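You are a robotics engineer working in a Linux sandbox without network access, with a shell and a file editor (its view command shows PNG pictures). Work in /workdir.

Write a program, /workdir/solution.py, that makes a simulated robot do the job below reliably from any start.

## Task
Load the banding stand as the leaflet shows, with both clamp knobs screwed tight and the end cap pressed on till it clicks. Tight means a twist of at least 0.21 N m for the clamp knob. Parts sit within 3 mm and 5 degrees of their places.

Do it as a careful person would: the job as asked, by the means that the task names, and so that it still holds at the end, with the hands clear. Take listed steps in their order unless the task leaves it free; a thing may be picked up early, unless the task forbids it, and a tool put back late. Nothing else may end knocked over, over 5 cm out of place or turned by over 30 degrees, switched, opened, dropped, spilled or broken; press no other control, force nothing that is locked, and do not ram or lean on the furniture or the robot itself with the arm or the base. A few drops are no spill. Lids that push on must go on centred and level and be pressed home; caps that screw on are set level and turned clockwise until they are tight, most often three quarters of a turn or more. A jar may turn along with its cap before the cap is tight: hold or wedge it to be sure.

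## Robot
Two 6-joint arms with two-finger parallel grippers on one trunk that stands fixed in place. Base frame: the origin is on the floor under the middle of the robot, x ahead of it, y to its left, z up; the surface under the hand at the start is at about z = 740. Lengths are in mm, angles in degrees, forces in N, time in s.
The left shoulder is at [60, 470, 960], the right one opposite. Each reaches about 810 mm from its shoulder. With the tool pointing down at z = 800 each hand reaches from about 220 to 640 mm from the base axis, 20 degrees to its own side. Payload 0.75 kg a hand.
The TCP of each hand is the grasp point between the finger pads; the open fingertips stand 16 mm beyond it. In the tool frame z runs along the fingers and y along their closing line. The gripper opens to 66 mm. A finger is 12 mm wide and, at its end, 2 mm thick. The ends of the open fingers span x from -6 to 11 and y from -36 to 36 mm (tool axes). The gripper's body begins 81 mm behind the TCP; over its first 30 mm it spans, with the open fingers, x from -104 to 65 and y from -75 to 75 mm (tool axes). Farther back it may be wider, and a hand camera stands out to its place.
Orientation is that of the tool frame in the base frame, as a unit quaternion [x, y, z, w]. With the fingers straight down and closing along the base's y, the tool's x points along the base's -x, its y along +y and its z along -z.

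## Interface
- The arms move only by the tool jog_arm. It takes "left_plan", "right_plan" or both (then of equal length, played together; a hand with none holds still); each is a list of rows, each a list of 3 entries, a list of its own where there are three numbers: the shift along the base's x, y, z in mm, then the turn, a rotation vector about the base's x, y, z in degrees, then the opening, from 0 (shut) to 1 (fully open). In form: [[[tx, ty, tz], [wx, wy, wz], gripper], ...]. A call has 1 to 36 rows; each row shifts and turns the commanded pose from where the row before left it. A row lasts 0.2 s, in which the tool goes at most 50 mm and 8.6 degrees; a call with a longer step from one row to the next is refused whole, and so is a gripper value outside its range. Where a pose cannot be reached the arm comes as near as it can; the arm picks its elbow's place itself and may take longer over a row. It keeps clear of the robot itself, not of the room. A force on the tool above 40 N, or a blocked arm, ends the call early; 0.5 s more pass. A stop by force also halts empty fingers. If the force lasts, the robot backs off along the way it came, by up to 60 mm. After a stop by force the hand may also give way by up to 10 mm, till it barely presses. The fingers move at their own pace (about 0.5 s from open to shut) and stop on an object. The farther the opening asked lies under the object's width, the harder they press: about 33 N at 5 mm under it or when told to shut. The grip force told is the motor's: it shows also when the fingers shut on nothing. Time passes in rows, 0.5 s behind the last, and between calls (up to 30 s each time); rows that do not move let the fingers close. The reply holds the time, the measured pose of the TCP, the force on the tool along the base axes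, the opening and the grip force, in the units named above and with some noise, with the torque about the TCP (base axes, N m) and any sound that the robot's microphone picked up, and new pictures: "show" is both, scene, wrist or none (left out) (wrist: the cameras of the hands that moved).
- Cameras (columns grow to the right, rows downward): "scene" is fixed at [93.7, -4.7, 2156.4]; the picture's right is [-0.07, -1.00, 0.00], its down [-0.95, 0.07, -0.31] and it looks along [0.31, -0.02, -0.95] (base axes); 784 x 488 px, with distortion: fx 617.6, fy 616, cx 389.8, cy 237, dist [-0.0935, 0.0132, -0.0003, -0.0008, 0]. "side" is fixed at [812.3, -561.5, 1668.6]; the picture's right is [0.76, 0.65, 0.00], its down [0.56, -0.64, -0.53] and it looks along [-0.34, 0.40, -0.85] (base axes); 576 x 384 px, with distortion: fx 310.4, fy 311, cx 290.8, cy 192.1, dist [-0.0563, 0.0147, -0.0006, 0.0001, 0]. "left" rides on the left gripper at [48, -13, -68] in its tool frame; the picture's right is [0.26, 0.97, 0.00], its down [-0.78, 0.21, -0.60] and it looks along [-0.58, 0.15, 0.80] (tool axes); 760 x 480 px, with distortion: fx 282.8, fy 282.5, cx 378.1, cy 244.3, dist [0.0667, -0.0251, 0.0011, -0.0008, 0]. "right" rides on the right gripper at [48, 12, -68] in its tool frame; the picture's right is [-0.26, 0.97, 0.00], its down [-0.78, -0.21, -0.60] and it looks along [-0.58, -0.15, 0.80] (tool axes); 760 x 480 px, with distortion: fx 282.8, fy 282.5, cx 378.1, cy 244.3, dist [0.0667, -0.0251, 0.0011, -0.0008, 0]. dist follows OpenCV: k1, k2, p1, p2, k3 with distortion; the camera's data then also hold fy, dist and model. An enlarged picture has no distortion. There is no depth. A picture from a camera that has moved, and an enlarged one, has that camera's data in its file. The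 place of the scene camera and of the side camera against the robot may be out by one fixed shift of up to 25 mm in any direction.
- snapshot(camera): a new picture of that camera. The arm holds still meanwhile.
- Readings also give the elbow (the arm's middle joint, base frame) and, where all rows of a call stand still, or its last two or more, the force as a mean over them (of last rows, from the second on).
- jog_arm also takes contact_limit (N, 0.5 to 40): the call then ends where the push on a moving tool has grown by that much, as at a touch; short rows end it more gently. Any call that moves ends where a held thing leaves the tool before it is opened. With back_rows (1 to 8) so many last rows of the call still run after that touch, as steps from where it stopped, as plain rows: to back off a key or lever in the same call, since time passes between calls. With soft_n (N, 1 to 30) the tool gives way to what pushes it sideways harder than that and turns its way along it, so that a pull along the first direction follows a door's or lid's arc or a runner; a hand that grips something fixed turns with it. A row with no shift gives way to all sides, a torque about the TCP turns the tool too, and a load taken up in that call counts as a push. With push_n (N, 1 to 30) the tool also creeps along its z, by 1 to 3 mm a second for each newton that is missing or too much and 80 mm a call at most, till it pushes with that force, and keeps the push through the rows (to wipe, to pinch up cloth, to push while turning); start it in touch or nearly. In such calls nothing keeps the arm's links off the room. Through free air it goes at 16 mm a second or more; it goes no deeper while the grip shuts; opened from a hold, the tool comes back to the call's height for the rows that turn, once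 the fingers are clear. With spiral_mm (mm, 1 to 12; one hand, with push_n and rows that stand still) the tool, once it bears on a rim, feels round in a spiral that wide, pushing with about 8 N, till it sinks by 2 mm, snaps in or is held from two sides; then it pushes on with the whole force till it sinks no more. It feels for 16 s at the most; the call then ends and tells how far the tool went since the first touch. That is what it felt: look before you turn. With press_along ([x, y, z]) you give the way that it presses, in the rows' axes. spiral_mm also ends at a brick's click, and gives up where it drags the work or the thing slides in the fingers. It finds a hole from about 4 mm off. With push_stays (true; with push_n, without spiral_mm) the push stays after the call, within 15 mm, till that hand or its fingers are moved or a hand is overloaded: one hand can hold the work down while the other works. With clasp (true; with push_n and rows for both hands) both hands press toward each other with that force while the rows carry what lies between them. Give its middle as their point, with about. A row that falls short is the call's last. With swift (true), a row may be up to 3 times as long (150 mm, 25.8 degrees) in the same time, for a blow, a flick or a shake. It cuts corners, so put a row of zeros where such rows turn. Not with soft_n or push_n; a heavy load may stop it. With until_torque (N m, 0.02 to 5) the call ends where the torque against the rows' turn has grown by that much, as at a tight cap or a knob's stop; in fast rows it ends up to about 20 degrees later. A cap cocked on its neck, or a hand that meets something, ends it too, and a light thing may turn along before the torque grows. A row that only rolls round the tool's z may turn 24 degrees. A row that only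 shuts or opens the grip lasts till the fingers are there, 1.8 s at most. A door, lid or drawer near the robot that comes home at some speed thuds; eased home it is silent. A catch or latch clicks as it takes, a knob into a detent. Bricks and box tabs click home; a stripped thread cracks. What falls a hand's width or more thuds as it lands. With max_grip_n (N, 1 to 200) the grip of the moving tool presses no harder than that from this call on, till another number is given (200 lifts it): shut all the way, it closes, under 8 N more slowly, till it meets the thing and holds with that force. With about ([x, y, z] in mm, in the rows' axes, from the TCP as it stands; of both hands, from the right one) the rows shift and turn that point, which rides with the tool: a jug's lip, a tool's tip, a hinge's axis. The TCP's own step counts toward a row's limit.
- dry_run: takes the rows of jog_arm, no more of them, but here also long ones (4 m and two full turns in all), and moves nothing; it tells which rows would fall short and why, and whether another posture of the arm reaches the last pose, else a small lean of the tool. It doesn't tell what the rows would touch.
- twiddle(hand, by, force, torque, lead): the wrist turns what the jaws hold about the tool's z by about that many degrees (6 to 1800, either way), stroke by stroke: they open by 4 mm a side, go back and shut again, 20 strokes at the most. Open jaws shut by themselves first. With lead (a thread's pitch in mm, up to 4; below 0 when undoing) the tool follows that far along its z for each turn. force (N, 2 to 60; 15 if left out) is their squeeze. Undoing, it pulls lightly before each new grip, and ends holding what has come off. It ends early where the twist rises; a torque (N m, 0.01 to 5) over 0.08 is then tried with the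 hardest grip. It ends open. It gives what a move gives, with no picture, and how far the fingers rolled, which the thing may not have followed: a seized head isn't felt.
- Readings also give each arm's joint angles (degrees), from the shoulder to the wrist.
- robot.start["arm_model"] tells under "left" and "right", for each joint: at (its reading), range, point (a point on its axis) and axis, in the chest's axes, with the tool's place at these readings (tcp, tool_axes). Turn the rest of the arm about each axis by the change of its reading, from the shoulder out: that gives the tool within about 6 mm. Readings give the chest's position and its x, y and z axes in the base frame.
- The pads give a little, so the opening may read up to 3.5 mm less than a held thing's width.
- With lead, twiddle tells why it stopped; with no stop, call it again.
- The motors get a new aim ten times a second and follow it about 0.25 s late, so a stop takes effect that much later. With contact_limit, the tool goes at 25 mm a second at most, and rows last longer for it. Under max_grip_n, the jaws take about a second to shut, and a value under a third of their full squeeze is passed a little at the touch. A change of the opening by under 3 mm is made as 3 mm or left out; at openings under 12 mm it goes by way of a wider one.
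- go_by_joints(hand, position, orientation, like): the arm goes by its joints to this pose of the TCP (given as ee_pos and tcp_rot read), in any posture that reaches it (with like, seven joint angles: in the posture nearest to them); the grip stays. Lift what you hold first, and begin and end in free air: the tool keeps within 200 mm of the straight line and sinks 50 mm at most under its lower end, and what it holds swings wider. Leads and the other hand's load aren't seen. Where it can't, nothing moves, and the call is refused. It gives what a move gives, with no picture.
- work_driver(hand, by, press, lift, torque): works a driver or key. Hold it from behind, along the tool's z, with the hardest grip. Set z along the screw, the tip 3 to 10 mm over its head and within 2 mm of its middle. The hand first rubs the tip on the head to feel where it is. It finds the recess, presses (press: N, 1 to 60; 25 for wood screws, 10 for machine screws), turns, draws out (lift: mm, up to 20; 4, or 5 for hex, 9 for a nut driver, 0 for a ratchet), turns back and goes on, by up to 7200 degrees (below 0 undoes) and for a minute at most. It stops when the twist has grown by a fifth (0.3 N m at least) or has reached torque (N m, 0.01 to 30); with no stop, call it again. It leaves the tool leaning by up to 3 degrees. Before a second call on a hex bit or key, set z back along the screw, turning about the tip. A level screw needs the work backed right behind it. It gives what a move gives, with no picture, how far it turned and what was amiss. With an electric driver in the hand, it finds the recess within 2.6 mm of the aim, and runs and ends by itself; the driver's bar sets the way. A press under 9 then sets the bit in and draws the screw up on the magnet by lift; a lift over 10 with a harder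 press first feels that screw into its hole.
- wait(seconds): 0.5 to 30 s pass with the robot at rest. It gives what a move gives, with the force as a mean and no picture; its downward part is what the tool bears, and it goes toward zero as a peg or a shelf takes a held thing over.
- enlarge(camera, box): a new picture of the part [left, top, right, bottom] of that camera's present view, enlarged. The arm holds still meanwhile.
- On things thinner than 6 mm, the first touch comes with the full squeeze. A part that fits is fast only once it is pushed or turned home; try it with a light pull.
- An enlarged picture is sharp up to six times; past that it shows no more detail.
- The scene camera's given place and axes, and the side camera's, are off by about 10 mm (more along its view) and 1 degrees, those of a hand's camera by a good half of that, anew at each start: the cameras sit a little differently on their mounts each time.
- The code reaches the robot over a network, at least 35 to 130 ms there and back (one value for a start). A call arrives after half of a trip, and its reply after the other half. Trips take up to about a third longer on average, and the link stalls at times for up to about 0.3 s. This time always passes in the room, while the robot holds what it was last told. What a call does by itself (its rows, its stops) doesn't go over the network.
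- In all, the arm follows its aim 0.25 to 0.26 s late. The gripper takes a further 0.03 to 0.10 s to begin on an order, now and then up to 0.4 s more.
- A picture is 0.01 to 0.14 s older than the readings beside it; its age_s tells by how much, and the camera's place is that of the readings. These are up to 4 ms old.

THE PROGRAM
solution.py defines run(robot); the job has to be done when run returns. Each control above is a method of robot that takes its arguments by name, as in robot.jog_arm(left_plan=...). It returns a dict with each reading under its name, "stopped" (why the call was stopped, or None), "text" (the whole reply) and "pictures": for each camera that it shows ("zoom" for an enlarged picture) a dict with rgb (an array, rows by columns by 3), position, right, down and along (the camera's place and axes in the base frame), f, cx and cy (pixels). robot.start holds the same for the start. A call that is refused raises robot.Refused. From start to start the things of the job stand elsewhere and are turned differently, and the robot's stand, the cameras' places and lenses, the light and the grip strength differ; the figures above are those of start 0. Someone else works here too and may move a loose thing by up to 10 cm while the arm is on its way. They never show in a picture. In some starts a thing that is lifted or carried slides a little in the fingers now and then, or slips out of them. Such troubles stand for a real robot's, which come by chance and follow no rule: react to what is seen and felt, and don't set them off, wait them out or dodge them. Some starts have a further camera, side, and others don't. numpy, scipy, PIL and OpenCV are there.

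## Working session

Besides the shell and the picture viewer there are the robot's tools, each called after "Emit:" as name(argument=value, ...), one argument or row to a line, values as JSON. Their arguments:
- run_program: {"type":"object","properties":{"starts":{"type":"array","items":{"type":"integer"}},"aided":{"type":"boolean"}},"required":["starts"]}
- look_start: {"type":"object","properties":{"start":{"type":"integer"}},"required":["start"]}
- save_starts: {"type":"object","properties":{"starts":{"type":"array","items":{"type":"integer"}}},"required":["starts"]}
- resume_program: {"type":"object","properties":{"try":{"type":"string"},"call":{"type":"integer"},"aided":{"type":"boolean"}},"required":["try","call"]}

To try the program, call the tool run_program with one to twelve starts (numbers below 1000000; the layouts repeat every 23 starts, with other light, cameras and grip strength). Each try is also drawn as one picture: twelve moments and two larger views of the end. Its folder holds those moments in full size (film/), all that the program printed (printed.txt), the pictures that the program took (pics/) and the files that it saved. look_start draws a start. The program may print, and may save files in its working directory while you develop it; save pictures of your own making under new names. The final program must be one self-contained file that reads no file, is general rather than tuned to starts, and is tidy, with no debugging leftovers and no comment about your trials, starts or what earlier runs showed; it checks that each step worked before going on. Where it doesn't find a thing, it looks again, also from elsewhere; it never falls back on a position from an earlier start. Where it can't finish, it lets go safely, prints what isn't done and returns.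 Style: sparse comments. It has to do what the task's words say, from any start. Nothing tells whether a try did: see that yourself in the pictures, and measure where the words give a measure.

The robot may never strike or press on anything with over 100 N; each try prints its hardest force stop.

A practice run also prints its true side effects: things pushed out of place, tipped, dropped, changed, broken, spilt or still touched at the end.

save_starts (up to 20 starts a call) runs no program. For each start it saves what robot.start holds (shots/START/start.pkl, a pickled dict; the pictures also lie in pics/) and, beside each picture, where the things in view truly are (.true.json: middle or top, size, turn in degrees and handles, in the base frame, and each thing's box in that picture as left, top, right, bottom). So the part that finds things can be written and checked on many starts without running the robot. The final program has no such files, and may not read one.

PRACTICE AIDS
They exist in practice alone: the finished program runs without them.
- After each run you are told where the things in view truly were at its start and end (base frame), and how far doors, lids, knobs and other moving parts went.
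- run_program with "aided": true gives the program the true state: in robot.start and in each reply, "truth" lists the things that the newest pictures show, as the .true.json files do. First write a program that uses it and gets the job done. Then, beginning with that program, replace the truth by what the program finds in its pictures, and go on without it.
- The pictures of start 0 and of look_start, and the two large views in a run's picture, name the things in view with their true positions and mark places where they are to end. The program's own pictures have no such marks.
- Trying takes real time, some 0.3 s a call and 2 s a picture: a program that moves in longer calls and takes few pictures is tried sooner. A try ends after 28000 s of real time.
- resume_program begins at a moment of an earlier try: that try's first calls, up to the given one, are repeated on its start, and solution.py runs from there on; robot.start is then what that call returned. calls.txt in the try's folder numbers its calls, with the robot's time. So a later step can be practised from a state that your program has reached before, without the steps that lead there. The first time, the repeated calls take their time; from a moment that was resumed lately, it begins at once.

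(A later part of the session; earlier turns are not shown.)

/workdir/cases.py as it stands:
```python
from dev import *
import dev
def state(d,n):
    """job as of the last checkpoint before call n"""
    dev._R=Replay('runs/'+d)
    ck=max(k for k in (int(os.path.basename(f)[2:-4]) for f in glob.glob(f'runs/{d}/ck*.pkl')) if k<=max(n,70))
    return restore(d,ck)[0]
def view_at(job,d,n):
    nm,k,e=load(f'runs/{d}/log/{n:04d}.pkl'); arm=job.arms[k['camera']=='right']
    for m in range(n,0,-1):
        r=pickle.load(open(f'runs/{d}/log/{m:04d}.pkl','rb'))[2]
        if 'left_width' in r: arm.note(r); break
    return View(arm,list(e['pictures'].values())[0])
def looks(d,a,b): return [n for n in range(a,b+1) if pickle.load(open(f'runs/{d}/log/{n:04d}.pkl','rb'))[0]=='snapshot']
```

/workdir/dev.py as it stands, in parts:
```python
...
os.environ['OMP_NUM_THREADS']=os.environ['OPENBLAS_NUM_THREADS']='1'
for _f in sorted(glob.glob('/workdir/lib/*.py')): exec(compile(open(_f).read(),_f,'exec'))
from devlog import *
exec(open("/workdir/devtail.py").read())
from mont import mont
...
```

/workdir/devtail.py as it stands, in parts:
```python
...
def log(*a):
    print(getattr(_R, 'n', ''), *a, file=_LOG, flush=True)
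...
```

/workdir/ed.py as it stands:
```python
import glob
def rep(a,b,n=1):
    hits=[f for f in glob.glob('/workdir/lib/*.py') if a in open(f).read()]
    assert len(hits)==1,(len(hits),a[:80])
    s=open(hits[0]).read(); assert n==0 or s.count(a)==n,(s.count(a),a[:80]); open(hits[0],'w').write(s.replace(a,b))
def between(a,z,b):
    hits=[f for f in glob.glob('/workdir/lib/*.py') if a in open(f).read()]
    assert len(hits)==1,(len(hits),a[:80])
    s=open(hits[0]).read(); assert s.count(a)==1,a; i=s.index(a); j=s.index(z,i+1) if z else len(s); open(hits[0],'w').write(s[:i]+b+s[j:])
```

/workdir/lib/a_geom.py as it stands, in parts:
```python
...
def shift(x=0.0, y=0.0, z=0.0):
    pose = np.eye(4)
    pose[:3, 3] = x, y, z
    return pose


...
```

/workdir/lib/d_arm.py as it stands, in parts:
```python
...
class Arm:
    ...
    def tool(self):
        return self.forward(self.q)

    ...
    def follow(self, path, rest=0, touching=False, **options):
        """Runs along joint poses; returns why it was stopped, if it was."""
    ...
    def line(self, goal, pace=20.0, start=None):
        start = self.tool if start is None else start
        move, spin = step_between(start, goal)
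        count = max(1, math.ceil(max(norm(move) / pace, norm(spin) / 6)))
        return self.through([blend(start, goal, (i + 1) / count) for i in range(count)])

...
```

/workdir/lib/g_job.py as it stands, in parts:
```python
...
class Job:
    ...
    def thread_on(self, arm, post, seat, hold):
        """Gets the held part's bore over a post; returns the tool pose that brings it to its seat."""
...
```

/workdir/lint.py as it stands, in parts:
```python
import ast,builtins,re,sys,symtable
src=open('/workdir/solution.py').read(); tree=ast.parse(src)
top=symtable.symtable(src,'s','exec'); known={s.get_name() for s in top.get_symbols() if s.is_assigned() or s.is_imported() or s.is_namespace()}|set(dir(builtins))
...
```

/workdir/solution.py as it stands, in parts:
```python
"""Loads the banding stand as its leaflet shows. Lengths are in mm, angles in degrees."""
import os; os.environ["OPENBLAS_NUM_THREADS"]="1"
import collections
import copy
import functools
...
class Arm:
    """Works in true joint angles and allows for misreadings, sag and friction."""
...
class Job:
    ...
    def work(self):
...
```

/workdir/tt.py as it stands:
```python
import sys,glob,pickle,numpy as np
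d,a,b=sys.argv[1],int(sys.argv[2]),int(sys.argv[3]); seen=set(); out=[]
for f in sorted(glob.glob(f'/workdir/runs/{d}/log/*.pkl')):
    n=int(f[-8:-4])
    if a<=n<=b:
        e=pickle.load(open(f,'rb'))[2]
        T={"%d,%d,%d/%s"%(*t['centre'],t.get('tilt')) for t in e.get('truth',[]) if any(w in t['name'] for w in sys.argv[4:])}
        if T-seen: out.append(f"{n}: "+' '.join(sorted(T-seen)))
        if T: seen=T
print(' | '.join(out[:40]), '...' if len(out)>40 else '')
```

Emit:
run_program(
  starts=[23,25,26,28,29,30,32,33],
  aided=true,
)

```text
start 23: the program ran to its end; ended at 1268 s after 725 calls; force stops 0; side effects: none; picture: runs/022_start23/film.png
truly, at the start (base frame, mm): stand base middle [477.0, -143.0, 813.0], turned 17.0 degrees; brake disc middle [497.0, 144.0, 752.0], turned -84.0 degrees; yellow hub middle [533.0, -522.0, 760.0], turned -82.0 degrees; bundling film reel middle [561.0, 366.0, 798.0], turned -160.0 degrees; blue hub middle [487.0, 233.0, 760.0], turned -84.0 degrees; guide roller middle [586.0, 153.0, 798.0], turned -84.0 degrees; spacer sleeve middle [584.0, -265.0, 750.0], turned -166.0 degrees; green hub middle [458.0, 338.0, 764.0], turned 151.0 degrees; paper band roll middle [623.0, -537.0, 763.0], turned -103.0 degrees; keeper disc middle [519.0, -408.0, 752.0], turned 29.0 degrees; clamp knob middle [576.0, 243.0, 755.0], turned 96.0 degrees; clamp knob middle [635.0, -387.0, 755.0], turned 9.0 degrees; end cap middle [446.0, -357.0, 747.0], turned -162.0 degrees; hub board middle [565.0, -427.0, 753.0], turned -82.0 degrees
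truly, at the end (base frame, mm): stand base middle [476.0, -145.0, 813.0], turned 17.0 degrees; brake disc middle [381.0, -175.0, 758.0], turned 165.0 degrees; yellow hub middle [381.0, -173.0, 774.0], turned 76.0 degrees; bundling film reel middle [380.0, -173.0, 820.0], turned 129.0 degrees; blue hub middle [382.0, -174.0, 866.0], turned -141.0 degrees; guide roller middle [476.0, -145.0, 804.0], turned -154.0 degrees; spacer sleeve middle [572.0, -116.0, 769.0], turned 21.0 degrees; green hub middle [571.0, -116.0, 800.0], turned 79.0 degrees; paper band roll middle [571.0, -116.0, 807.0], turned -55.0 degrees; keeper disc middle [573.0, -115.0, 826.0], turned 39.0 degrees; clamp knob middle [381.0, -174.0, 885.0], turned -117.0 degrees; clamp knob middle [572.0, -116.0, 837.0], turned -82.0 degrees; end cap middle [476.0, -145.0, 862.0], turned -153.0 degrees; hub board middle [532.0, 238.0, 753.0], turned -84.0 degrees; hub board middle [565.0, -427.0, 753.0], turned -82.0 degrees
The stand is loaded, the end cap has clicked and both knobs are tight.

start 25: the program ran to its end; ended at 1314 s after 759 calls; force stops 0; side effects: none; picture: runs/022_start25/film.png
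truly, at the start (base frame, mm): stand base middle [550.0, 31.0, 813.0], turned -85.0 degrees; brake disc middle [509.0, 260.0, 752.0], turned -69.0 degrees; yellow hub middle [537.0, -412.0, 760.0], turned 61.0 degrees; bundling film reel middle [553.0, 466.0, 798.0], turned -15.0 degrees; blue hub middle [477.0, 344.0, 760.0], turned -69.0 degrees; guide roller middle [593.0, 292.0, 798.0], turned -69.0 degrees; spacer sleeve middle [663.0, -147.0, 755.0], turned -33.0 degrees; green hub middle [422.0, 479.0, 761.0], turned -155.0 degrees; paper band roll middle [656.0, -393.0, 763.0], turned -141.0 degrees; keeper disc middle [520.0, -232.0, 752.0], turned 129.0 degrees; clamp knob middle [561.0, 376.0, 755.0], turned 111.0 degrees; clamp knob middle [642.0, -278.0, 755.0], turned 116.0 degrees; end cap middle [475.0, -441.0, 747.0], turned -85.0 degrees; hub board middle [568.0, -289.0, 753.0], turned -85.0 degrees; hub board middle [519.0, 360.0, 753.0], turned -69.0 degrees
truly, at the end (base frame, mm): stand base middle [545.0, 29.0, 813.0], turned -86.0 degrees; brake disc middle [539.0, 129.0, 758.0], turned -136.0 degrees; yellow hub middle [539.0, 130.0, 774.0], turned -171.0 degrees; bundling film reel middle [538.0, 130.0, 820.0], turned -67.0 degrees; blue hub middle [539.0, 129.0, 866.0], turned -131.0 degrees; guide roller middle [545.0, 30.0, 804.0], turned -100.0 degrees; spacer sleeve middle [552.0, -70.0, 769.0], turned -27.0 degrees; green hub middle [552.0, -70.0, 800.0], turned 24.0 degrees; paper band roll middle [553.0, -69.0, 807.0], turned -123.0 degrees; keeper disc middle [552.0, -70.0, 826.0], turned 168.0 degrees; clamp knob middle [539.0, 129.0, 885.0], turned -55.0 degrees; clamp knob middle [551.0, -70.0, 837.0], turned 35.0 degrees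; end cap middle [545.0, 29.0, 862.0], turned 86.0 degrees; hub board middle [519.0, 360.0, 753.0], turned -69.0 degrees
The stand is loaded, the end cap has clicked and both knobs are tight.

start 26: the program ran to its end; ended at 1239 s after 792 calls; force stops 0; side effects: none; picture: runs/022_start26/film.png
truly, at the start (base frame, mm): stand base middle [551.0, -43.0, 813.0], turned -89.0 degrees; brake disc middle [525.0, 185.0, 752.0], turned -78.0 degrees; yellow hub middle [495.0, -503.0, 760.0], turned 158.0 degrees; bundling film reel middle [560.0, 404.0, 798.0], turned -158.0 degrees; blue hub middle [506.0, 273.0, 760.0], turned -78.0 degrees; guide roller middle [613.0, 204.0, 798.0], turned -78.0 degrees; spacer sleeve middle [619.0, -353.0, 763.0], turned 96.0 degrees; green hub middle [433.0, 402.0, 762.0], turned 10.0 degrees; paper band roll middle [661.0, -498.0, 760.0], turned -170.0 degrees; keeper disc middle [482.0, -381.0, 752.0], turned -60.0 degrees; clamp knob middle [443.0, 322.0, 753.0], turned -174.0 degrees; clamp knob middle [512.0, -236.0, 752.0], turned 23.0 degrees; end cap middle [577.0, -331.0, 755.0], turned 79.0 degrees; hub board middle [565.0, -373.0, 753.0], turned -89.0 degrees
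truly, at the end (base frame, mm): stand base middle [546.0, -42.0, 813.0], turned -89.0 degrees; brake disc middle [545.0, 57.0, 758.0], turned 171.0 degrees; yellow hub middle [544.0, 58.0, 774.0], turned -55.0 degrees; bundling film reel middle [544.0, 58.0, 820.0], turned 141.0 degrees; blue hub middle [544.0, 58.0, 866.0], turned -128.0 degrees; guide roller middle [546.0, -42.0, 804.0], turned -150.0 degrees; spacer sleeve middle [548.0, -142.0, 769.0], turned 122.0 degrees; green hub middle [548.0, -143.0, 800.0], turned -39.0 degrees; paper band roll middle [547.0, -142.0, 807.0], turned -160.0 degrees; keeper disc middle [548.0, -143.0, 826.0], turned -119.0 degrees; clamp knob middle [544.0, 58.0, 885.0], turned 173.0 degrees; clamp knob middle [548.0, -142.0, 837.0], turned -112.0 degrees; end cap middle [546.0, -42.0, 862.0], turned 155.0 degrees; hub board middle [565.0, -373.0, 753.0], turned -89.0 degrees; hub board middle [550.0, 283.0, 753.0], turned -78.0 degrees
Trying again: the end cap is not where it was.
The stand is loaded, the end cap has clicked and both knobs are tight.

start 28: the program ran to its end; ended at 1144 s after 695 calls; force stops 0; side effects: none; picture: runs/022_start28/film.png
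truly, at the start (base frame, mm): stand base middle [554.0, -129.0, 813.0], turned -87.0 degrees; brake disc middle [503.0, 100.0, 752.0], turned -88.0 degrees; yellow hub middle [456.0, -583.0, 752.0], turned -117.0 degrees; bundling film reel middle [595.0, 348.0, 794.0], turned 69.0 degrees; blue hub middle [500.0, 190.0, 760.0], turned -88.0 degrees; guide roller middle [593.0, 104.0, 798.0], turned -88.0 degrees; spacer sleeve middle [536.0, -380.0, 763.0], turned 52.0 degrees; green hub middle [497.0, 280.0, 764.0], turned -88.0 degrees; paper band roll middle [589.0, -594.0, 760.0], turned -161.0 degrees; keeper disc middle [469.0, -478.0, 749.0], turned -69.0 degrees; clamp knob middle [419.0, 334.0, 747.0], turned 175.0 degrees; clamp knob middle [626.0, -399.0, 755.0], turned -105.0 degrees; end cap middle [665.0, -507.0, 755.0], turned 75.0 degrees; hub board middle [545.0, 192.0, 753.0], turned -88.0 degrees; hub board middle [572.0, -448.0, 753.0], turned -85.0 degrees
truly, at the end (base frame, mm): stand base middle [550.0, -129.0, 813.0], turned -88.0 degrees; brake disc middle [547.0, -29.0, 758.0], turned -128.0 degrees; yellow hub middle [547.0, -29.0, 774.0], turned 24.0 degrees; bundling film reel middle [547.0, -29.0, 820.0], turned -58.0 degrees; blue hub middle [547.0, -29.0, 866.0], turned 174.0 degrees; guide roller middle [551.0, -129.0, 804.0], turned -141.0 degrees; spacer sleeve middle [554.0, -229.0, 769.0], turned 53.0 degrees; green hub middle [554.0, -229.0, 800.0], turned -146.0 degrees; paper band roll middle [553.0, -229.0, 807.0], turned -68.0 degrees; keeper disc middle [554.0, -228.0, 826.0], turned -20.0 degrees; clamp knob middle [546.0, -29.0, 885.0], turned -30.0 degrees; clamp knob middle [554.0, -229.0, 837.0], turned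 136.0 degrees; end cap middle [550.0, -129.0, 862.0], turned -173.0 degrees; hub board middle [572.0, -448.0, 753.0], turned -85.0 degrees
The stand is loaded, the end cap has clicked and both knobs are tight.

start 29: the program ran to its end; ended at 1298 s after 760 calls; force stops 0; side effects: none; picture: runs/022_start29/film.png
truly, at the start (base frame, mm): stand base middle [521.0, -178.0, 813.0], turned -168.0 degrees; brake disc middle [504.0, 124.0, 752.0], turned -94.0 degrees; yellow hub middle [521.0, -577.0, 760.0], turned 65.0 degrees; bundling film reel middle [628.0, 296.0, 798.0], turned 95.0 degrees; blue hub middle [510.0, 213.0, 760.0], turned -94.0 degrees; guide roller middle [594.0, 118.0, 798.0], turned -94.0 degrees; spacer sleeve middle [507.0, -351.0, 763.0], turned 108.0 degrees; green hub middle [483.0, 296.0, 764.0], turned 89.0 degrees; paper band roll middle [493.0, -458.0, 761.0], turned -44.0 degrees; keeper disc middle [624.0, -404.0, 752.0], turned -112.0 degrees; clamp knob middle [600.0, 207.0, 755.0], turned 86.0 degrees; clamp knob middle [628.0, -309.0, 752.0], turned -6.0 degrees; end cap middle [582.0, -325.0, 755.0], turned -111.0 degrees; hub board middle [555.0, 210.0, 753.0], turned -94.0 degrees; hub board middle [591.0, -450.0, 753.0], turned -87.0 degrees
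truly, at the end (base frame, mm): stand base middle [521.0, -177.0, 813.0], turned -168.0 degrees; brake disc middle [619.0, -155.0, 758.0], turned -174.0 degrees; yellow hub middle [618.0, -156.0, 774.0], turned 57.0 degrees; bundling film reel middle [618.0, -155.0, 820.0], turned 6.0 degrees; blue hub middle [618.0, -156.0, 866.0], turned -169.0 degrees; guide roller middle [521.0, -177.0, 804.0], turned -154.0 degrees; spacer sleeve middle [423.0, -198.0, 769.0], turned 160.0 degrees; green hub middle [423.0, -199.0, 800.0], turned 21.0 degrees; paper band roll middle [422.0, -199.0, 807.0], turned -4.0 degrees; keeper disc middle [423.0, -198.0, 826.0], turned -102.0 degrees; clamp knob middle [618.0, -156.0, 885.0], turned -119.0 degrees; clamp knob middle [423.0, -199.0, 837.0], turned 95.0 degrees; end cap middle [521.0, -177.0, 862.0], turned -114.0 degrees
Trying again: the green hub is not where it was.
The stand is loaded, the end cap has clicked and both knobs are tight.

start 30: the program ran to its end; ended at 1203 s after 722 calls; force stops 0; side effects: none; picture: runs/022_start30/film.png
truly, at the start (base frame, mm): stand base middle [532.0, -124.0, 813.0], turned -83.0 degrees; brake disc middle [466.0, 129.0, 752.0], turned -74.0 degrees; yellow hub middle [491.0, -587.0, 759.0], turned 62.0 degrees; bundling film reel middle [502.0, 327.0, 798.0], turned -74.0 degrees; blue hub middle [441.0, 215.0, 760.0], turned -74.0 degrees; guide roller middle [552.0, 154.0, 798.0], turned -74.0 degrees; spacer sleeve middle [461.0, -347.0, 763.0], turned -114.0 degrees; green hub middle [404.0, 320.0, 764.0], turned -139.0 degrees; paper band roll middle [633.0, -544.0, 763.0], turned -80.0 degrees; keeper disc middle [476.0, -417.0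, 752.0], turned -161.0 degrees; clamp knob middle [527.0, 241.0, 755.0], turned 106.0 degrees; clamp knob middle [536.0, -336.0, 755.0], turned -130.0 degrees; end cap middle [628.0, -329.0, 755.0], turned 48.0 degrees; hub board middle [559.0, -443.0, 753.0], turned -83.0 degrees; hub board middle [484.0, 228.0, 753.0], turned -74.0 degrees
truly, at the end (base frame, mm): stand base middle [530.0, -124.0, 813.0], turned -84.0 degrees; brake disc middle [519.0, -24.0, 758.0], turned -174.0 degrees; yellow hub middle [519.0, -24.0, 774.0], turned 173.0 degrees; bundling film reel middle [519.0, -24.0, 820.0], turned -4.0 degrees; blue hub middle [519.0, -24.0, 866.0], turned -174.0 degrees; guide roller middle [531.0, -124.0, 804.0], turned -123.0 degrees; spacer sleeve middle [541.0, -223.0, 769.0], turned 166.0 degrees; green hub middle [541.0, -223.0, 800.0], turned 139.0 degrees; paper band roll middle [542.0, -223.0, 807.0], turned -61.0 degrees; keeper disc middle [541.0, -223.0, 826.0], turned 164.0 degrees; clamp knob middle [519.0, -24.0, 885.0], turned -104.0 degrees; clamp knob middle [541.0, -223.0, 837.0], turned 54.0 degrees; end cap middle [530.0, -124.0, 862.0], turned 38.0 degrees; hub board middle [484.0, 228.0, 753.0], turned -74.0 degrees; hub board middle [559.0, -443.0, 753.0], turned -83.0 degrees
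Trying again: the green hub is not where it was.
The stand is loaded, the end cap has clicked and both knobs are tight.

start 32: the program ran to its end; ended at 1242 s after 719 calls; force stops 0; side effects: none; picture: runs/022_start32/film.png
truly, at the start (base frame, mm): stand base middle [502.0, -215.0, 813.0], turned 2.0 degrees; brake disc middle [500.0, 90.0, 752.0], turned -83.0 degrees; yellow hub middle [503.0, -460.0, 760.0], turned -137.0 degrees; bundling film reel middle [604.0, 278.0, 798.0], turned 172.0 degrees; blue hub middle [489.0, 180.0, 760.0], turned -83.0 degrees; guide roller middle [589.0, 102.0, 798.0], turned -83.0 degrees; spacer sleeve middle [677.0, -476.0, 755.0], turned -11.0 degrees; green hub middle [457.0, 327.0, 761.0], turned 65.0 degrees; paper band roll middle [584.0, -547.0, 763.0], turned -61.0 degrees; keeper disc middle [455.0, -336.0, 749.0], turned -141.0 degrees; clamp knob middle [578.0, 191.0, 755.0], turned 97.0 degrees; clamp knob middle [542.0, -322.0, 753.0], turned -35.0 degrees; end cap middle [649.0, -391.0, 755.0], turned -9.0 degrees; hub board middle [571.0, -456.0, 753.0], turned -86.0 degrees; hub board middle [533.0, 185.0, 753.0], turned -83.0 degrees
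truly, at the end (base frame, mm): stand base middle [501.0, -218.0, 813.0], turned 2.0 degrees; brake disc middle [401.0, -221.0, 758.0], turned 176.0 degrees; yellow hub middle [402.0, -222.0, 774.0], turned -130.0 degrees; bundling film reel middle [401.0, -221.0, 820.0], turned 135.0 degrees; blue hub middle [401.0, -222.0, 866.0], turned -112.0 degrees; guide roller middle [501.0, -219.0, 804.0], turned -117.0 degrees; spacer sleeve middle [602.0, -214.0, 769.0], turned 43.0 degrees; green hub middle [601.0, -215.0, 800.0], turned 76.0 degrees; paper band roll middle [600.0, -214.0, 807.0], turned 39.0 degrees; keeper disc middle [600.0, -214.0, 826.0], turned 107.0 degrees; clamp knob middle [401.0, -222.0, 885.0], turned -72.0 degrees; clamp knob middle [601.0, -214.0, 837.0], turned 131.0 degrees; end cap middle [501.0, -218.0, 862.0], turned 31.0 degrees; hub board middle [571.0, -456.0, 753.0], turned -86.0 degrees
The stand is loaded, the end cap has clicked and both knobs are tight.

start 33: the program ran to its end; ended at 1207 s after 741 calls; force stops 0; side effects: none; picture: runs/022_start33/film.png
truly, at the start (base frame, mm): stand base middle [485.0, -157.0, 813.0], turned -179.0 degrees; brake disc middle [485.0, 100.0, 752.0], turned -87.0 degrees; yellow hub middle [465.0, -498.0, 760.0], turned 126.0 degrees; bundling film reel middle [620.0, 323.0, 795.0], turned 51.0 degrees; blue hub middle [480.0, 190.0, 760.0], turned -87.0 degrees; guide roller middle [574.0, 105.0, 798.0], turned -87.0 degrees; spacer sleeve middle [580.0, -292.0, 750.0], turned 0.0 degrees; green hub middle [436.0, 317.0, 764.0], turned -109.0 degrees; paper band roll middle [607.0, -581.0, 762.0], turned 85.0 degrees; keeper disc middle [438.0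, -388.0, 749.0], turned 92.0 degrees; clamp knob middle [570.0, 195.0, 755.0], turned 93.0 degrees; clamp knob middle [649.0, -386.0, 747.0], turned -137.0 degrees; end cap middle [536.0, -323.0, 755.0], turned -177.0 degrees; hub board middle [525.0, 192.0, 753.0], turned -87.0 degrees; hub board middle [544.0, -448.0, 753.0], turned -88.0 degrees
truly, at the end (base frame, mm): stand base middle [484.0, -158.0, 813.0], turned -179.0 degrees; brake disc middle [585.0, -157.0, 758.0], turned -40.0 degrees; yellow hub middle [585.0, -156.0, 774.0], turned -74.0 degrees; bundling film reel middle [585.0, -156.0, 820.0], turned -61.0 degrees; blue hub middle [585.0, -156.0, 866.0], turned -150.0 degrees; guide roller middle [484.0, -158.0, 804.0], turned -126.0 degrees; spacer sleeve middle [385.0, -160.0, 769.0], turned -57.0 degrees; green hub middle [384.0, -160.0, 800.0], turned -49.0 degrees; paper band roll middle [385.0, -159.0, 807.0], turned -166.0 degrees; keeper disc middle [384.0, -160.0, 826.0], turned 121.0 degrees; clamp knob middle [584.0, -156.0, 885.0], turned -90.0 degrees; clamp knob middle [384.0, -160.0, 837.0], turned 174.0 degrees; end cap middle [484.0, -158.0, 862.0], turned -107.0 degrees; hub board middle [544.0, -448.0, 753.0], turned -88.0 degrees
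Trying again: the clamp knob is not where it was.
The stand is loaded, the end cap has clicked and both knobs are tight.
```

```bash
cd /workdir && cat > t19.py <<'EOF'
import sys,glob,re,pickle,numpy as np
for dd in sorted(sum([glob.glob(f'runs/{a}*') for a in sys.argv[1:]],[])):
    L=[l for l in open(dd+'/out.txt') if l[:1].isdigit()]; out=[]; tw=[]
    for l in L+['0 stroke']:
        w=l.replace('[',' ').replace(']',' ').split()
        if w[1]=='twist': tw.append(float(w[3]))
        if w[1] in('stroke','seated','pull'):
            if tw and max(tw)>.18: out.append(f'T{max(tw)}')
            tw=[]
        if w[1]=='pull': out.append(f'{w[0]}:pull {float(w[2]):.1f}/{float(w[5]):.0f}N')
        if w[1]=='turned': out.append(f'turn {float(w[4]):.0f}')
        if w[1]=='press': pr=w[-1]
    print(dd[5:],'press',pr,'lands',sum(' entered' in l for l in L),' '.join(out))
EOF
python t19.py 022; for s in 25 26 28; do python tt.py 022_start$s 1 800 stand | sed 's/,813\/0//g'; done; python t15.py 022 | head -9
```

```text
022_start23 press 21.7 lands 12 turn -60 373:pull 9.2/-17N T0.46 turn -130 605:pull 7.8/-14N T0.5
022_start25 press 13.4 lands 12 turn -55 364:pull 9.7/-16N T0.5 turn -54 603:pull 9.6/-16N T0.49
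022_start26 press 10.5 lands 12 turn -115 375:pull 9.5/-12N T0.39 T0.46 turn -29 562:pull 9.5/-15N T0.53
022_start28 press 18. lands 12 turn -115 346:pull 6.2/-18N T0.51 turn -45 501:pull 9.1/-14N T0.46 T0.54
022_start29 press 15.8 lands 12 turn -70 410:pull 8.6/-20N T0.45 turn -45 561:pull 9.5/-14N T0.53
022_start30 press 13.3 lands 12 turn -150 362:pull 8.4/-21N T0.41 turn -45 518:pull 8.7/-16N T0.49
022_start32 press 13.2 lands 12 turn -30 376:pull 9.5/-12N T0.32 T0.6 turn -150 608:pull 8.9/-22N T0.53
022_start33 press 14.8 lands 12 turn -150 369:pull 9.7/-14N T0.46 turn -50 552:pull 9.8/-14N T0.51
1: 550,31 | 364: 548,30 | 388: 547,30 | 403: 548,30 | 404: 547,30 | 466: 547,29 | 473: 546,29 | 603: 545,29 
1: 551,-43 | 375: 549,-43 | 392: 548,-43 | 562: 546,-43 | 662: 546,-42 
1: 554,-129 | 346: 553,-129 | 403: 552,-129 | 501: 550,-129 
blue hub 8 [ 0.31 -0.28] [0.29 0.24] [0.85 0.64]
bundling film reel 8 [ 0.05 -0.1 ] [0.44 0.53] [0.95 1.13]
clamp knob 16 [-0.31  0.08] [0.6 0.3] [1.02 0.58]
end cap 8 [0.13 0.24] [0.51 0.29] [0.96 0.75]
green hub 7 [-0.03  0.05] [0.7  0.61] [1.64 1.04]
guide roller 8 [0.07 0.16] [0.48 0.36] [1.04 0.77]
keeper disc 8 [ 0.38 -0.1 ] [0.57 0.32] [1.33 0.56]
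paper band roll 8 [-0.46 -0.12] [0.6  0.58] [1.31 1.25]
yellow hub 8 [0.19 0.  ] [0.33 0.21] [0.85 0.4 ]
```

```bash
cd /workdir && cat > x/e103.py <<'EOF'
from ed import *
between('        start = arm.q\n        for _ in range(2):', '    def thread_on(', '''        start, tool = arm.q, arm.tool
        for rise in (5, 10, 20):
            arm.follow(arm.line(shift(z=rise) @ tool, 4), touching=True)
            log("pull", tool[2, 3] + rise - arm.tool[2, 3], arm.force)  #D
            if arm.tool[2, 3] < tool[2, 3] + rise - 3.5:
                arm.follow([start], touching=True)
                return False
        return True

''')
EOF
PYTHONPATH=. python x/e103.py; cat devtail.py; grep -n "class\|def " devlog.py; for r in 019_start0 019_start3 019_start6 021_start1 021_start11; do grep -E "slipped|left the tool" runs/$r/out.txt | cut -c1-80; done
```

```text
# ======== practice only
import os, sys, pickle, time, traceback
np.set_printoptions(precision=1, suppress=True, linewidth=220)
cv2.setNumThreads(1)
_R = None; _LOG = None
def log(*a):
    print(getattr(_R, 'n', ''), *a, file=_LOG, flush=True)
class _P(pickle.Pickler):
    def persistent_id(s, o):
        if o is _R and o is not None: return ('robot',)
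        if isinstance(o, type) and globals().get(o.__name__) is o and o.__module__ == Job.__module__: return ('cls', o.__name__)
        if isinstance(o, Round):
            for k, v in SHAPES.items():
                if v is o: return ('shape', k)
class _U(pickle.Unpickler):
    def persistent_load(s, p): return _R if p[0] == 'robot' else globals()[p[1]] if p[0] == 'cls' else SHAPES[p[1]]
def checkpoint(job, tag, extra=None):
    for a in job.arms: a.view = None
    log('==== CHECKPOINT', tag, 't', _R.last.get('t'), 'cpu', round(time.process_time()))
    if _LOG: _P(open(f'ck{_R.n}.pkl', 'wb')).dump((job, {k: v for k, v in (extra or {}).items() if k != 'self'}))
def restore(d, n):
    out = _U(open(f'/workdir/runs/{d}/ck{n}.pkl', 'rb')).load()
    for a in out[0].arms: a.__dict__.setdefault("clicked", False)
    return out
def run(robot):
    global _R, _LOG
    _LOG = open('out.txt', 'w'); _R = Rec(robot, RESUME[1] if RESUME else 0)
    try:
        job, extra = restore(*RESUME) if RESUME else (Job(_R), {})
        if 'experiment' in globals(): experiment(job, _R, **extra)
        else: job.work()
        log('END t', _R.last.get('t'), 'cpu', round(time.process_time()))
    except Exception:
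        log(traceback.format_exc()); print(traceback.format_exc()[-300:])
def tr(robot, *names, cam='right'):
    r = robot.snapshot(camera=cam)
    return [(t['name'][:7], t['centre'], t.get('tilt'), t.get('yaw')) for t in r.get('truth', []) if any(n in t['name'] for n in names)]
def said(r): return [l[:200] for l in r['text'].splitlines() if not l.startswith(('t:','left_','right_','chest','left joints','right joints'))]
def truth(*names): return [(t['centre'], t['yaw']) for t in _R.last.get('truth', []) if any(n in t['name'] for n in names)]
2:class Rec:
3:    def __init__(s, robot, first=0):
6:    def _save(s,name,k,r):
9:    def __getattr__(s,name):
11:        def f(**k):
14:def load(path):
18:class End(BaseException): pass
19:class Replay:
20:    class Refused(Exception): pass
21:    def __init__(s,d,n=0):
23:    def __getattr__(s,name):
25:        def f(**k):
102 STOP stopped in row 3 (left hand): the held thing left the tool; the command
102 TROUBLE the brake disc slipped out of the fingers
148 STOP stopped in row 5 (right hand): the held thing left the tool; the comman
148 TROUBLE the yellow hub slipped out of the fingers
173 STOP stopped in row 5 (right hand): the held thing left the tool; the comman
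173 TROUBLE the yellow hub slipped out of the fingers
392 STOP stopped in row 2 (right hand): the held thing left the tool; the comman
538 STOP stopped in row 3 (right hand): the held thing left the tool; the comman
538 TROUBLE the end cap slipped out of the fingers
578 TROUBLE the end cap slipped out of the fingers
579 STOP stopped in row 1 (right hand): the held thing left the tool; the comman
127 STOP stopped in row 5 (left hand): the held thing left the tool; the command
127 TROUBLE the green hub slipped out of the fingers
171 STOP stopped in row 15 (right hand): the held thing left the tool; the comma
171 TROUBLE the yellow hub slipped out of the fingers
64 STOP stopped in row 5 (right hand): the held thing left the tool; the command
64 TROUBLE the spacer sleeve slipped out of the fingers
```

```bash
cd /workdir && cat > x/drops.py <<'EOF'
def experiment(job, robot):
    rng = np.random.default_rng(int(abs(robot.start['left_ee_pos'][0] * 10 + robot.start['right_ee_pos'][1] * 1000)))
    orig, dropped = Arm.move, set()
    class Dropper:
        def __init__(s, arm): s.arm = arm
        def jog_arm(s, **k):
            key = s.arm.side + '_plan'; rows = k[key]; n = int(rng.integers(min(3, len(rows)), len(rows) + 1))
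            k[key] = [[a, b, g if i < n - 2 else min(1, (s.arm.width + 10) / 66)] for i, (a, b, g) in enumerate(rows[:n])]
            robot.jog_arm(**k)
            r = robot.jog_arm(**{key: [[[0, 0, 0], [0, 0, 0], 0]]}, show='none')
            log('DROPPED', s.arm.held.name, [(t['centre'], t['tilt']) for t in r.get('truth', []) if all(w in t['name'] for w in s.arm.held.name.split())])
            return {**r, 'stopped': 'dropped'}
    def move(self, path, rest=0):
        caller = sys._getframe(1).f_code.co_name
        if self.held and self.held.name not in dropped and rng.random() < {'go': 0.35, 'pick': 0.15}.get(caller, 0):
            dropped.add(self.held.name); self.robot = Dropper(self)
        try: orig(self, path, rest)
        finally: self.robot = robot
    Arm.move = move
    job.work()
EOF
cat > build.py <<'EOF'
import sys,glob,re
src=''.join(open(f).read() for f in sorted(glob.glob('/workdir/lib/*.py')))
a=sys.argv[1:]
if a[:1]==['final']: src=''.join(l for l in src.splitlines(True) if not l.rstrip().endswith('#D'))
else:
    extra=[x for x in a if x.endswith('.py')]; a=[x for x in a if x not in extra]
    src=src.replace('import collections\n','import os; os.environ["OPENBLAS_NUM_THREADS"]="1"\nimport collections\n',1)
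    src+=open('/workdir/devlog.py').read()+open('/workdir/devtail.py').read()+f'RESUME={(a[0],int(a[1])) if a else None}\n'
    for x in extra: src+=open(x).read()
compile(src,'solution.py','exec'); open('/workdir/solution.py','w').write(src)
EOF
python build.py x/drops.py; cp -r lib old/lib_023
```

```text
(no output)
```

Emit:
run_program(
  starts=[24,27,31,34,46,48],
  aided=true,
)

```text
start 24: the program ran to its end; ended at 1288 s after 741 calls; force stops 0; side effects: none; picture: runs/023_start24/film.png
truly, at the start (base frame, mm): stand base middle [516.0, -26.0, 813.0], turned -93.0 degrees; brake disc middle [474.0, 207.0, 752.0], turned -93.0 degrees; yellow hub middle [533.0, -388.0, 760.0], turned 61.0 degrees; bundling film reel middle [640.0, 365.0, 795.0], turned -165.0 degrees; blue hub middle [479.0, 297.0, 760.0], turned -93.0 degrees; guide roller middle [564.0, 202.0, 798.0], turned -93.0 degrees; spacer sleeve middle [447.0, -214.0, 763.0], turned -78.0 degrees; green hub middle [464.0, 404.0, 764.0], turned -33.0 degrees; paper band roll middle [551.0, -253.0, 763.0], turned -150.0 degrees; keeper disc middle [433.0, -484.0, 750.0], turned 28.0 degrees; clamp knob middle [569.0, 292.0, 755.0], turned 87.0 degrees; clamp knob middle [396.0, -263.0, 753.0], turned 123.0 degrees; end cap middle [442.0, -410.0, 755.0], turned 2.0 degrees; hub board middle [488.0, -345.0, 753.0], turned -93.0 degrees; hub board middle [524.0, 294.0, 753.0], turned -93.0 degrees; leaflet middle [770.0, -31.0, 873.0], turned -97.0 degrees
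truly, at the end (base frame, mm): stand base middle [516.0, -26.0, 813.0], turned -93.0 degrees; brake disc middle [522.0, 74.0, 758.0], turned 140.0 degrees; yellow hub middle [522.0, 74.0, 774.0], turned 179.0 degrees; bundling film reel middle [522.0, 74.0, 820.0], turned 154.0 degrees; blue hub middle [522.0, 74.0, 866.0], turned -143.0 degrees; guide roller middle [516.0, -26.0, 804.0], turned -74.0 degrees; spacer sleeve middle [509.0, -126.0, 769.0], turned -29.0 degrees; green hub middle [510.0, -125.0, 800.0], turned -104.0 degrees; paper band roll middle [511.0, -125.0, 807.0], turned -121.0 degrees; keeper disc middle [510.0, -125.0, 826.0], turned 159.0 degrees; clamp knob middle [522.0, 74.0, 885.0], turned -41.0 degrees; clamp knob middle [510.0, -126.0, 837.0], turned -157.0 degrees; end cap middle [516.0, -26.0, 862.0], turned 111.0 degrees; hub board middle [488.0, -345.0, 753.0], turned -93.0 degrees; hub board middle [524.0, 294.0, 753.0], turned -93.0 degrees
Trying again: the brake disc slipped out of the fingers.
Trying again: the green hub slipped out of the fingers.
Trying again: the yellow hub slipped out of the fingers.
The stand is loaded, the end cap has clicked and both knobs are tight.

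start 27: the program ran to its end; ended at 1193 s after 706 calls; force stops 0; side effects: none; picture: runs/023_start27/film.png
truly, at the start (base frame, mm): stand base middle [526.0, -133.0, 813.0], turned -95.0 degrees; brake disc middle [500.0, 107.0, 752.0], turned -94.0 degrees; yellow hub middle [411.0, -545.0, 760.0], turned -18.0 degrees; bundling film reel middle [659.0, 316.0, 795.0], turned 11.0 degrees; blue hub middle [506.0, 197.0, 760.0], turned -94.0 degrees; guide roller middle [590.0, 101.0, 798.0], turned -94.0 degrees; spacer sleeve middle [487.0, -573.0, 763.0], turned 10.0 degrees; green hub middle [520.0, 339.0, 762.0], turned -32.0 degrees; paper band roll middle [558.0, -533.0, 763.0], turned -162.0 degrees; keeper disc middle [414.0, -408.0, 752.0], turned 98.0 degrees; clamp knob middle [596.0, 191.0, 755.0], turned 86.0 degrees; clamp knob middle [416.0, -326.0, 755.0], turned -69.0 degrees; end cap middle [565.0, -403.0, 755.0], turned 87.0 degrees; hub board middle [489.0, -451.0, 753.0], turned -95.0 degrees; hub board middle [551.0, 194.0, 753.0], turned -94.0 degrees
truly, at the end (base frame, mm): stand base middle [526.0, -133.0, 813.0], turned -95.0 degrees; brake disc middle [535.0, -34.0, 758.0], turned -165.0 degrees; yellow hub middle [535.0, -34.0, 774.0], turned 73.0 degrees; bundling film reel middle [535.0, -33.0, 820.0], turned -114.0 degrees; blue hub middle [504.0, 231.0, 760.0], turned 96.0 degrees; guide roller middle [526.0, -134.0, 804.0], turned -146.0 degrees; spacer sleeve middle [517.0, -233.0, 769.0], turned 62.0 degrees; green hub middle [517.0, -233.0, 800.0], turned 162.0 degrees; paper band roll middle [517.0, -233.0, 807.0], turned -142.0 degrees; keeper disc middle [517.0, -233.0, 826.0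], turned 113.0 degrees; clamp knob middle [596.0, 191.0, 755.0], turned 86.0 degrees; clamp knob middle [416.0, -326.0, 755.0], turned -69.0 degrees; end cap middle [565.0, -403.0, 755.0], turned 87.0 degrees; hub board middle [489.0, -451.0, 753.0], turned -95.0 degrees
Trying again: the green hub slipped out of the fingers.
Trying again: the green hub slipped out of the fingers.
Trying again: the yellow hub slipped out of the fingers.
Trying again: the paper roll slipped out of the fingers.
Trying again: the film reel slipped out of the fingers.
Trying again: the arm was stopped on its way.
Trying again: the keeper disc slipped out of the fingers.
Trying again: the blue hub slipped out of the fingers.
Trying again: no way to grasp the blue hub.
Trying again: no way to grasp the blue hub.
Trying again: no way to grasp the blue hub.
Trying again: no way to grasp the blue hub.
Trying again: no way to grasp the blue hub.
Trying again: no way to grasp the blue hub.
Trying again: no way to grasp the blue hub.
Cannot finish: no way to grasp the blue hub. Not done: blue hub, end cap, clamp knob, clamp knob.

start 31: the program ran to its end; ended at 911 s after 535 calls; force stops 0; side effects: none; picture: runs/023_start31/film.png
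truly, at the start (base frame, mm): stand base middle [482.0, -96.0, 813.0], turned 9.0 degrees; brake disc middle [485.0, 180.0, 752.0], turned -91.0 degrees; yellow hub middle [477.0, -491.0, 760.0], turned -177.0 degrees; bundling film reel middle [577.0, 359.0, 798.0], turned -91.0 degrees; blue hub middle [486.0, 270.0, 760.0], turned -91.0 degrees; guide roller middle [575.0, 179.0, 798.0], turned -91.0 degrees; spacer sleeve middle [634.0, -409.0, 750.0], turned 89.0 degrees; green hub middle [462.0, 409.0, 762.0], turned -146.0 degrees; paper band roll middle [562.0, -514.0, 763.0], turned -22.0 degrees; keeper disc middle [429.0, -356.0, 752.0], turned -36.0 degrees; clamp knob middle [640.0, 399.0, 747.0], turned 101.0 degrees; clamp knob middle [548.0, -357.0, 755.0], turned -22.0 degrees; end cap middle [639.0, -367.0, 747.0], turned -56.0 degrees; hub board middle [519.0, -385.0, 753.0], turned -91.0 degrees
truly, at the end (base frame, mm): stand base middle [482.0, -96.0, 813.0], turned 9.0 degrees; brake disc middle [383.0, -111.0, 758.0], turned 139.0 degrees; yellow hub middle [383.0, -111.0, 774.0], turned 114.0 degrees; bundling film reel middle [577.0, 359.0, 798.0], turned -91.0 degrees; blue hub middle [486.0, 270.0, 760.0], turned -91.0 degrees; guide roller middle [575.0, 179.0, 798.0], turned -91.0 degrees; spacer sleeve middle [581.0, -81.0, 769.0], turned 13.0 degrees; green hub middle [581.0, -80.0, 800.0], turned 14.0 degrees; paper band roll middle [620.0, -371.0, 767.0], turned -15.0 degrees; keeper disc middle [429.0, -356.0, 752.0], turned -36.0 degrees; clamp knob middle [640.0, 399.0, 747.0], turned 101.0 degrees; clamp knob middle [548.0, -357.0, 755.0], turned -22.0 degrees; end cap middle [643.0, -366.0, 747.0], turned -54.0 degrees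; hub board middle [520.0, -385.0, 753.0], turned -91.0 degrees; hub board middle [531.0, 269.0, 753.0], turned -91.0 degrees
Trying again: the green hub slipped out of the fingers.
Trying again: the paper roll slipped out of the fingers.
Trying again: the paper roll is not where it was.
Trying again: the paper roll is not where it was.
Trying again: the paper roll is not where it was.
Trying again: the paper roll is not where it was.
Trying again: the paper roll is not where it was.
Trying again: the paper roll is not where it was.
Trying again: the paper roll is not where it was.
Cannot finish: the paper roll is not where it was. Not done: paper roll, film reel, guide roller, keeper disc, blue hub, end cap, clamp knob, clamp knob.

start 34: the program ran to its end; ended at 1998 s after 1161 calls; force stops 0; side effects: none; picture: runs/023_start34/film.png
truly, at the start (base frame, mm): stand base middle [518.0, -158.0, 813.0], turned -178.0 degrees; brake disc middle [562.0, 160.0, 752.0], turned -83.0 degrees; yellow hub middle [455.0, -515.0, 760.0], turned -10.0 degrees; bundling film reel middle [666.0, 348.0, 798.0], turned 69.0 degrees; blue hub middle [550.0, 250.0, 760.0], turned -83.0 degrees; guide roller middle [651.0, 172.0, 798.0], turned -83.0 degrees; spacer sleeve middle [607.0, -369.0, 763.0], turned 83.0 degrees; green hub middle [489.0, 375.0, 763.0], turned -76.0 degrees; paper band roll middle [612.0, -521.0, 763.0], turned -113.0 degrees; keeper disc middle [519.0, -359.0, 752.0], turned 111.0 degrees; clamp knob middle [640.0, 261.0, 755.0], turned 97.0 degrees; clamp knob middle [633.0, -309.0, 755.0], turned 83.0 degrees; end cap middle [600.0, -435.0, 755.0], turned -130.0 degrees; hub board middle [543.0, -414.0, 753.0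], turned -93.0 degrees; hub board middle [595.0, 255.0, 753.0], turned -83.0 degrees
truly, at the end (base frame, mm): stand base middle [517.0, -159.0, 813.0], turned -178.0 degrees; brake disc middle [618.0, -155.0, 758.0], turned -62.0 degrees; yellow hub middle [617.0, -155.0, 774.0], turned -35.0 degrees; bundling film reel middle [617.0, -155.0, 820.0], turned 66.0 degrees; blue hub middle [618.0, -155.0, 866.0], turned 136.0 degrees; guide roller middle [518.0, -159.0, 804.0], turned -129.0 degrees; spacer sleeve middle [418.0, -162.0, 769.0], turned 120.0 degrees; green hub middle [417.0, -162.0, 800.0], turned 102.0 degrees; paper band roll middle [418.0, -162.0, 807.0], turned 8.0 degrees; keeper disc middle [417.0, -162.0, 826.0], turned 144.0 degrees; clamp knob middle [617.0, -155.0, 885.0], turned -91.0 degrees; clamp knob middle [417.0, -162.0, 837.0], turned -45.0 degrees; end cap middle [517.0, -159.0, 862.0], turned -63.0 degrees; hub board middle [543.0, -414.0, 753.0], turned -93.0 degrees
Trying again: the brake disc slipped out of the fingers.
Trying again: the yellow hub slipped out of the fingers.
Trying again: the yellow hub slipped out of the fingers.
Trying again: the paper roll slipped out of the fingers.
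Trying again: the film reel slipped out of the fingers.
Trying again: the film reel is not where it was.
Trying again: the post is not where it was.
While putting it aside: the film reel slipped out of the fingers.
Trying again: the post is not where it was.
Trying again: the guide roller slipped out of the fingers.
Trying again: the blue hub slipped out of the fingers.
Trying again: the end cap slipped out of the fingers.
Trying again: the clamp knob slipped out of the fingers.
The stand is loaded, the end cap has clicked and both knobs are tight.

start 46: the program ran to its end; ended at 739 s after 397 calls; force stops 0; side effects: none; picture: runs/023_start46/film.png
truly, at the start (base frame, mm): stand base middle [477.0, -143.0, 813.0], turned 17.0 degrees; brake disc middle [497.0, 144.0, 752.0], turned -84.0 degrees; yellow hub middle [533.0, -522.0, 760.0], turned -82.0 degrees; bundling film reel middle [561.0, 366.0, 798.0], turned -160.0 degrees; blue hub middle [487.0, 233.0, 760.0], turned -84.0 degrees; guide roller middle [586.0, 153.0, 798.0], turned -84.0 degrees; spacer sleeve middle [584.0, -265.0, 750.0], turned -166.0 degrees; green hub middle [458.0, 338.0, 764.0], turned 151.0 degrees; paper band roll middle [623.0, -537.0, 763.0], turned -103.0 degrees; keeper disc middle [519.0, -408.0, 752.0], turned 29.0 degrees; clamp knob middle [576.0, 243.0, 755.0], turned 96.0 degrees; clamp knob middle [635.0, -387.0, 755.0], turned 9.0 degrees; end cap middle [446.0, -357.0, 747.0], turned -162.0 degrees; hub board middle [565.0, -427.0, 753.0], turned -82.0 degrees; hub board middle [532.0, 238.0, 753.0], turned -84.0 degrees
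truly, at the end (base frame, mm): stand base middle [477.0, -143.0, 813.0], turned 17.0 degrees; brake disc middle [382.0, -174.0, 758.0], turned 166.0 degrees; yellow hub middle [533.0, -522.0, 760.0], turned -82.0 degrees; bundling film reel middle [561.0, 366.0, 798.0], turned -160.0 degrees; blue hub middle [487.0, 233.0, 760.0], turned -84.0 degrees; guide roller middle [586.0, 153.0, 798.0], turned -84.0 degrees; spacer sleeve middle [573.0, -114.0, 769.0], turned 22.0 degrees; green hub middle [435.0, 235.0, 771.0], turned 118.0 degrees; paper band roll middle [623.0, -537.0, 763.0], turned -103.0 degrees; keeper disc middle [519.0, -408.0, 752.0], turned 29.0 degrees; clamp knob middle [576.0, 243.0, 755.0], turned 96.0 degrees; clamp knob middle [635.0, -387.0, 755.0], turned 9.0 degrees; end cap middle [446.0, -357.0, 747.0], turned -162.0 degrees; hub board middle [532.0, 238.0, 753.0], turned -84.0 degrees; hub board middle [565.0, -427.0, 753.0], turned -82.0 degrees
Trying again: the green hub slipped out of the fingers.
Cannot finish: the green hub is nowhere to be seen. Not done: green hub, yellow hub, paper roll, film reel, guide roller, keeper disc, blue hub, end cap, clamp knob, clamp knob.

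start 48: the program ran to its end; ended at 1524 s after 935 calls; force stops 0; side effects: none; picture: runs/023_start48/film.png
truly, at the start (base frame, mm): stand base middle [550.0, 31.0, 813.0], turned -85.0 degrees; brake disc middle [509.0, 260.0, 752.0], turned -69.0 degrees; yellow hub middle [537.0, -412.0, 760.0], turned 61.0 degrees; bundling film reel middle [553.0, 466.0, 798.0], turned -15.0 degrees; blue hub middle [477.0, 344.0, 760.0], turned -69.0 degrees; guide roller middle [593.0, 292.0, 798.0], turned -69.0 degrees; spacer sleeve middle [663.0, -147.0, 755.0], turned -33.0 degrees; green hub middle [422.0, 479.0, 761.0], turned -155.0 degrees; paper band roll middle [656.0, -393.0, 763.0], turned -141.0 degrees; keeper disc middle [520.0, -232.0, 752.0], turned 129.0 degrees; clamp knob middle [561.0, 376.0, 755.0], turned 111.0 degrees; clamp knob middle [642.0, -278.0, 755.0], turned 116.0 degrees; end cap middle [475.0, -441.0, 747.0], turned -85.0 degrees; hub board middle [568.0, -289.0, 753.0], turned -85.0 degrees; hub board middle [519.0, 360.0, 753.0], turned -69.0 degrees
truly, at the end (base frame, mm): stand base middle [548.0, 30.0, 813.0], turned -86.0 degrees; brake disc middle [541.0, 130.0, 758.0], turned -139.0 degrees; yellow hub middle [541.0, 129.0, 774.0], turned 144.0 degrees; bundling film reel middle [541.0, 129.0, 820.0], turned -65.0 degrees; blue hub middle [540.0, 130.0, 866.0], turned -131.0 degrees; guide roller middle [549.0, 30.0, 804.0], turned -168.0 degrees; spacer sleeve middle [555.0, -70.0, 769.0], turned 146.0 degrees; green hub middle [554.0, -70.0, 800.0], turned 31.0 degrees; paper band roll middle [554.0, -71.0, 807.0], turned -125.0 degrees; keeper disc middle [555.0, -70.0, 826.0],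 turned 168.0 degrees; clamp knob middle [541.0, 130.0, 885.0], turned -63.0 degrees; clamp knob middle [555.0, -70.0, 837.0], turned 19.0 degrees; end cap middle [548.0, 30.0, 862.0], turned 73.0 degrees; hub board middle [519.0, 360.0, 753.0], turned -69.0 degrees
Trying again: the spacer sleeve slipped out of the fingers.
Trying again: the green hub slipped out of the fingers.
Trying again: the yellow hub slipped out of the fingers.
Trying again: the film reel slipped out of the fingers.
Trying again: the guide roller slipped out of the fingers.
Trying again: the keeper disc slipped out of the fingers.
Trying again: the blue hub slipped out of the fingers.
Trying again: the end cap slipped out of the fingers.
The stand is loaded, the end cap has clicked and both knobs are tight.
```

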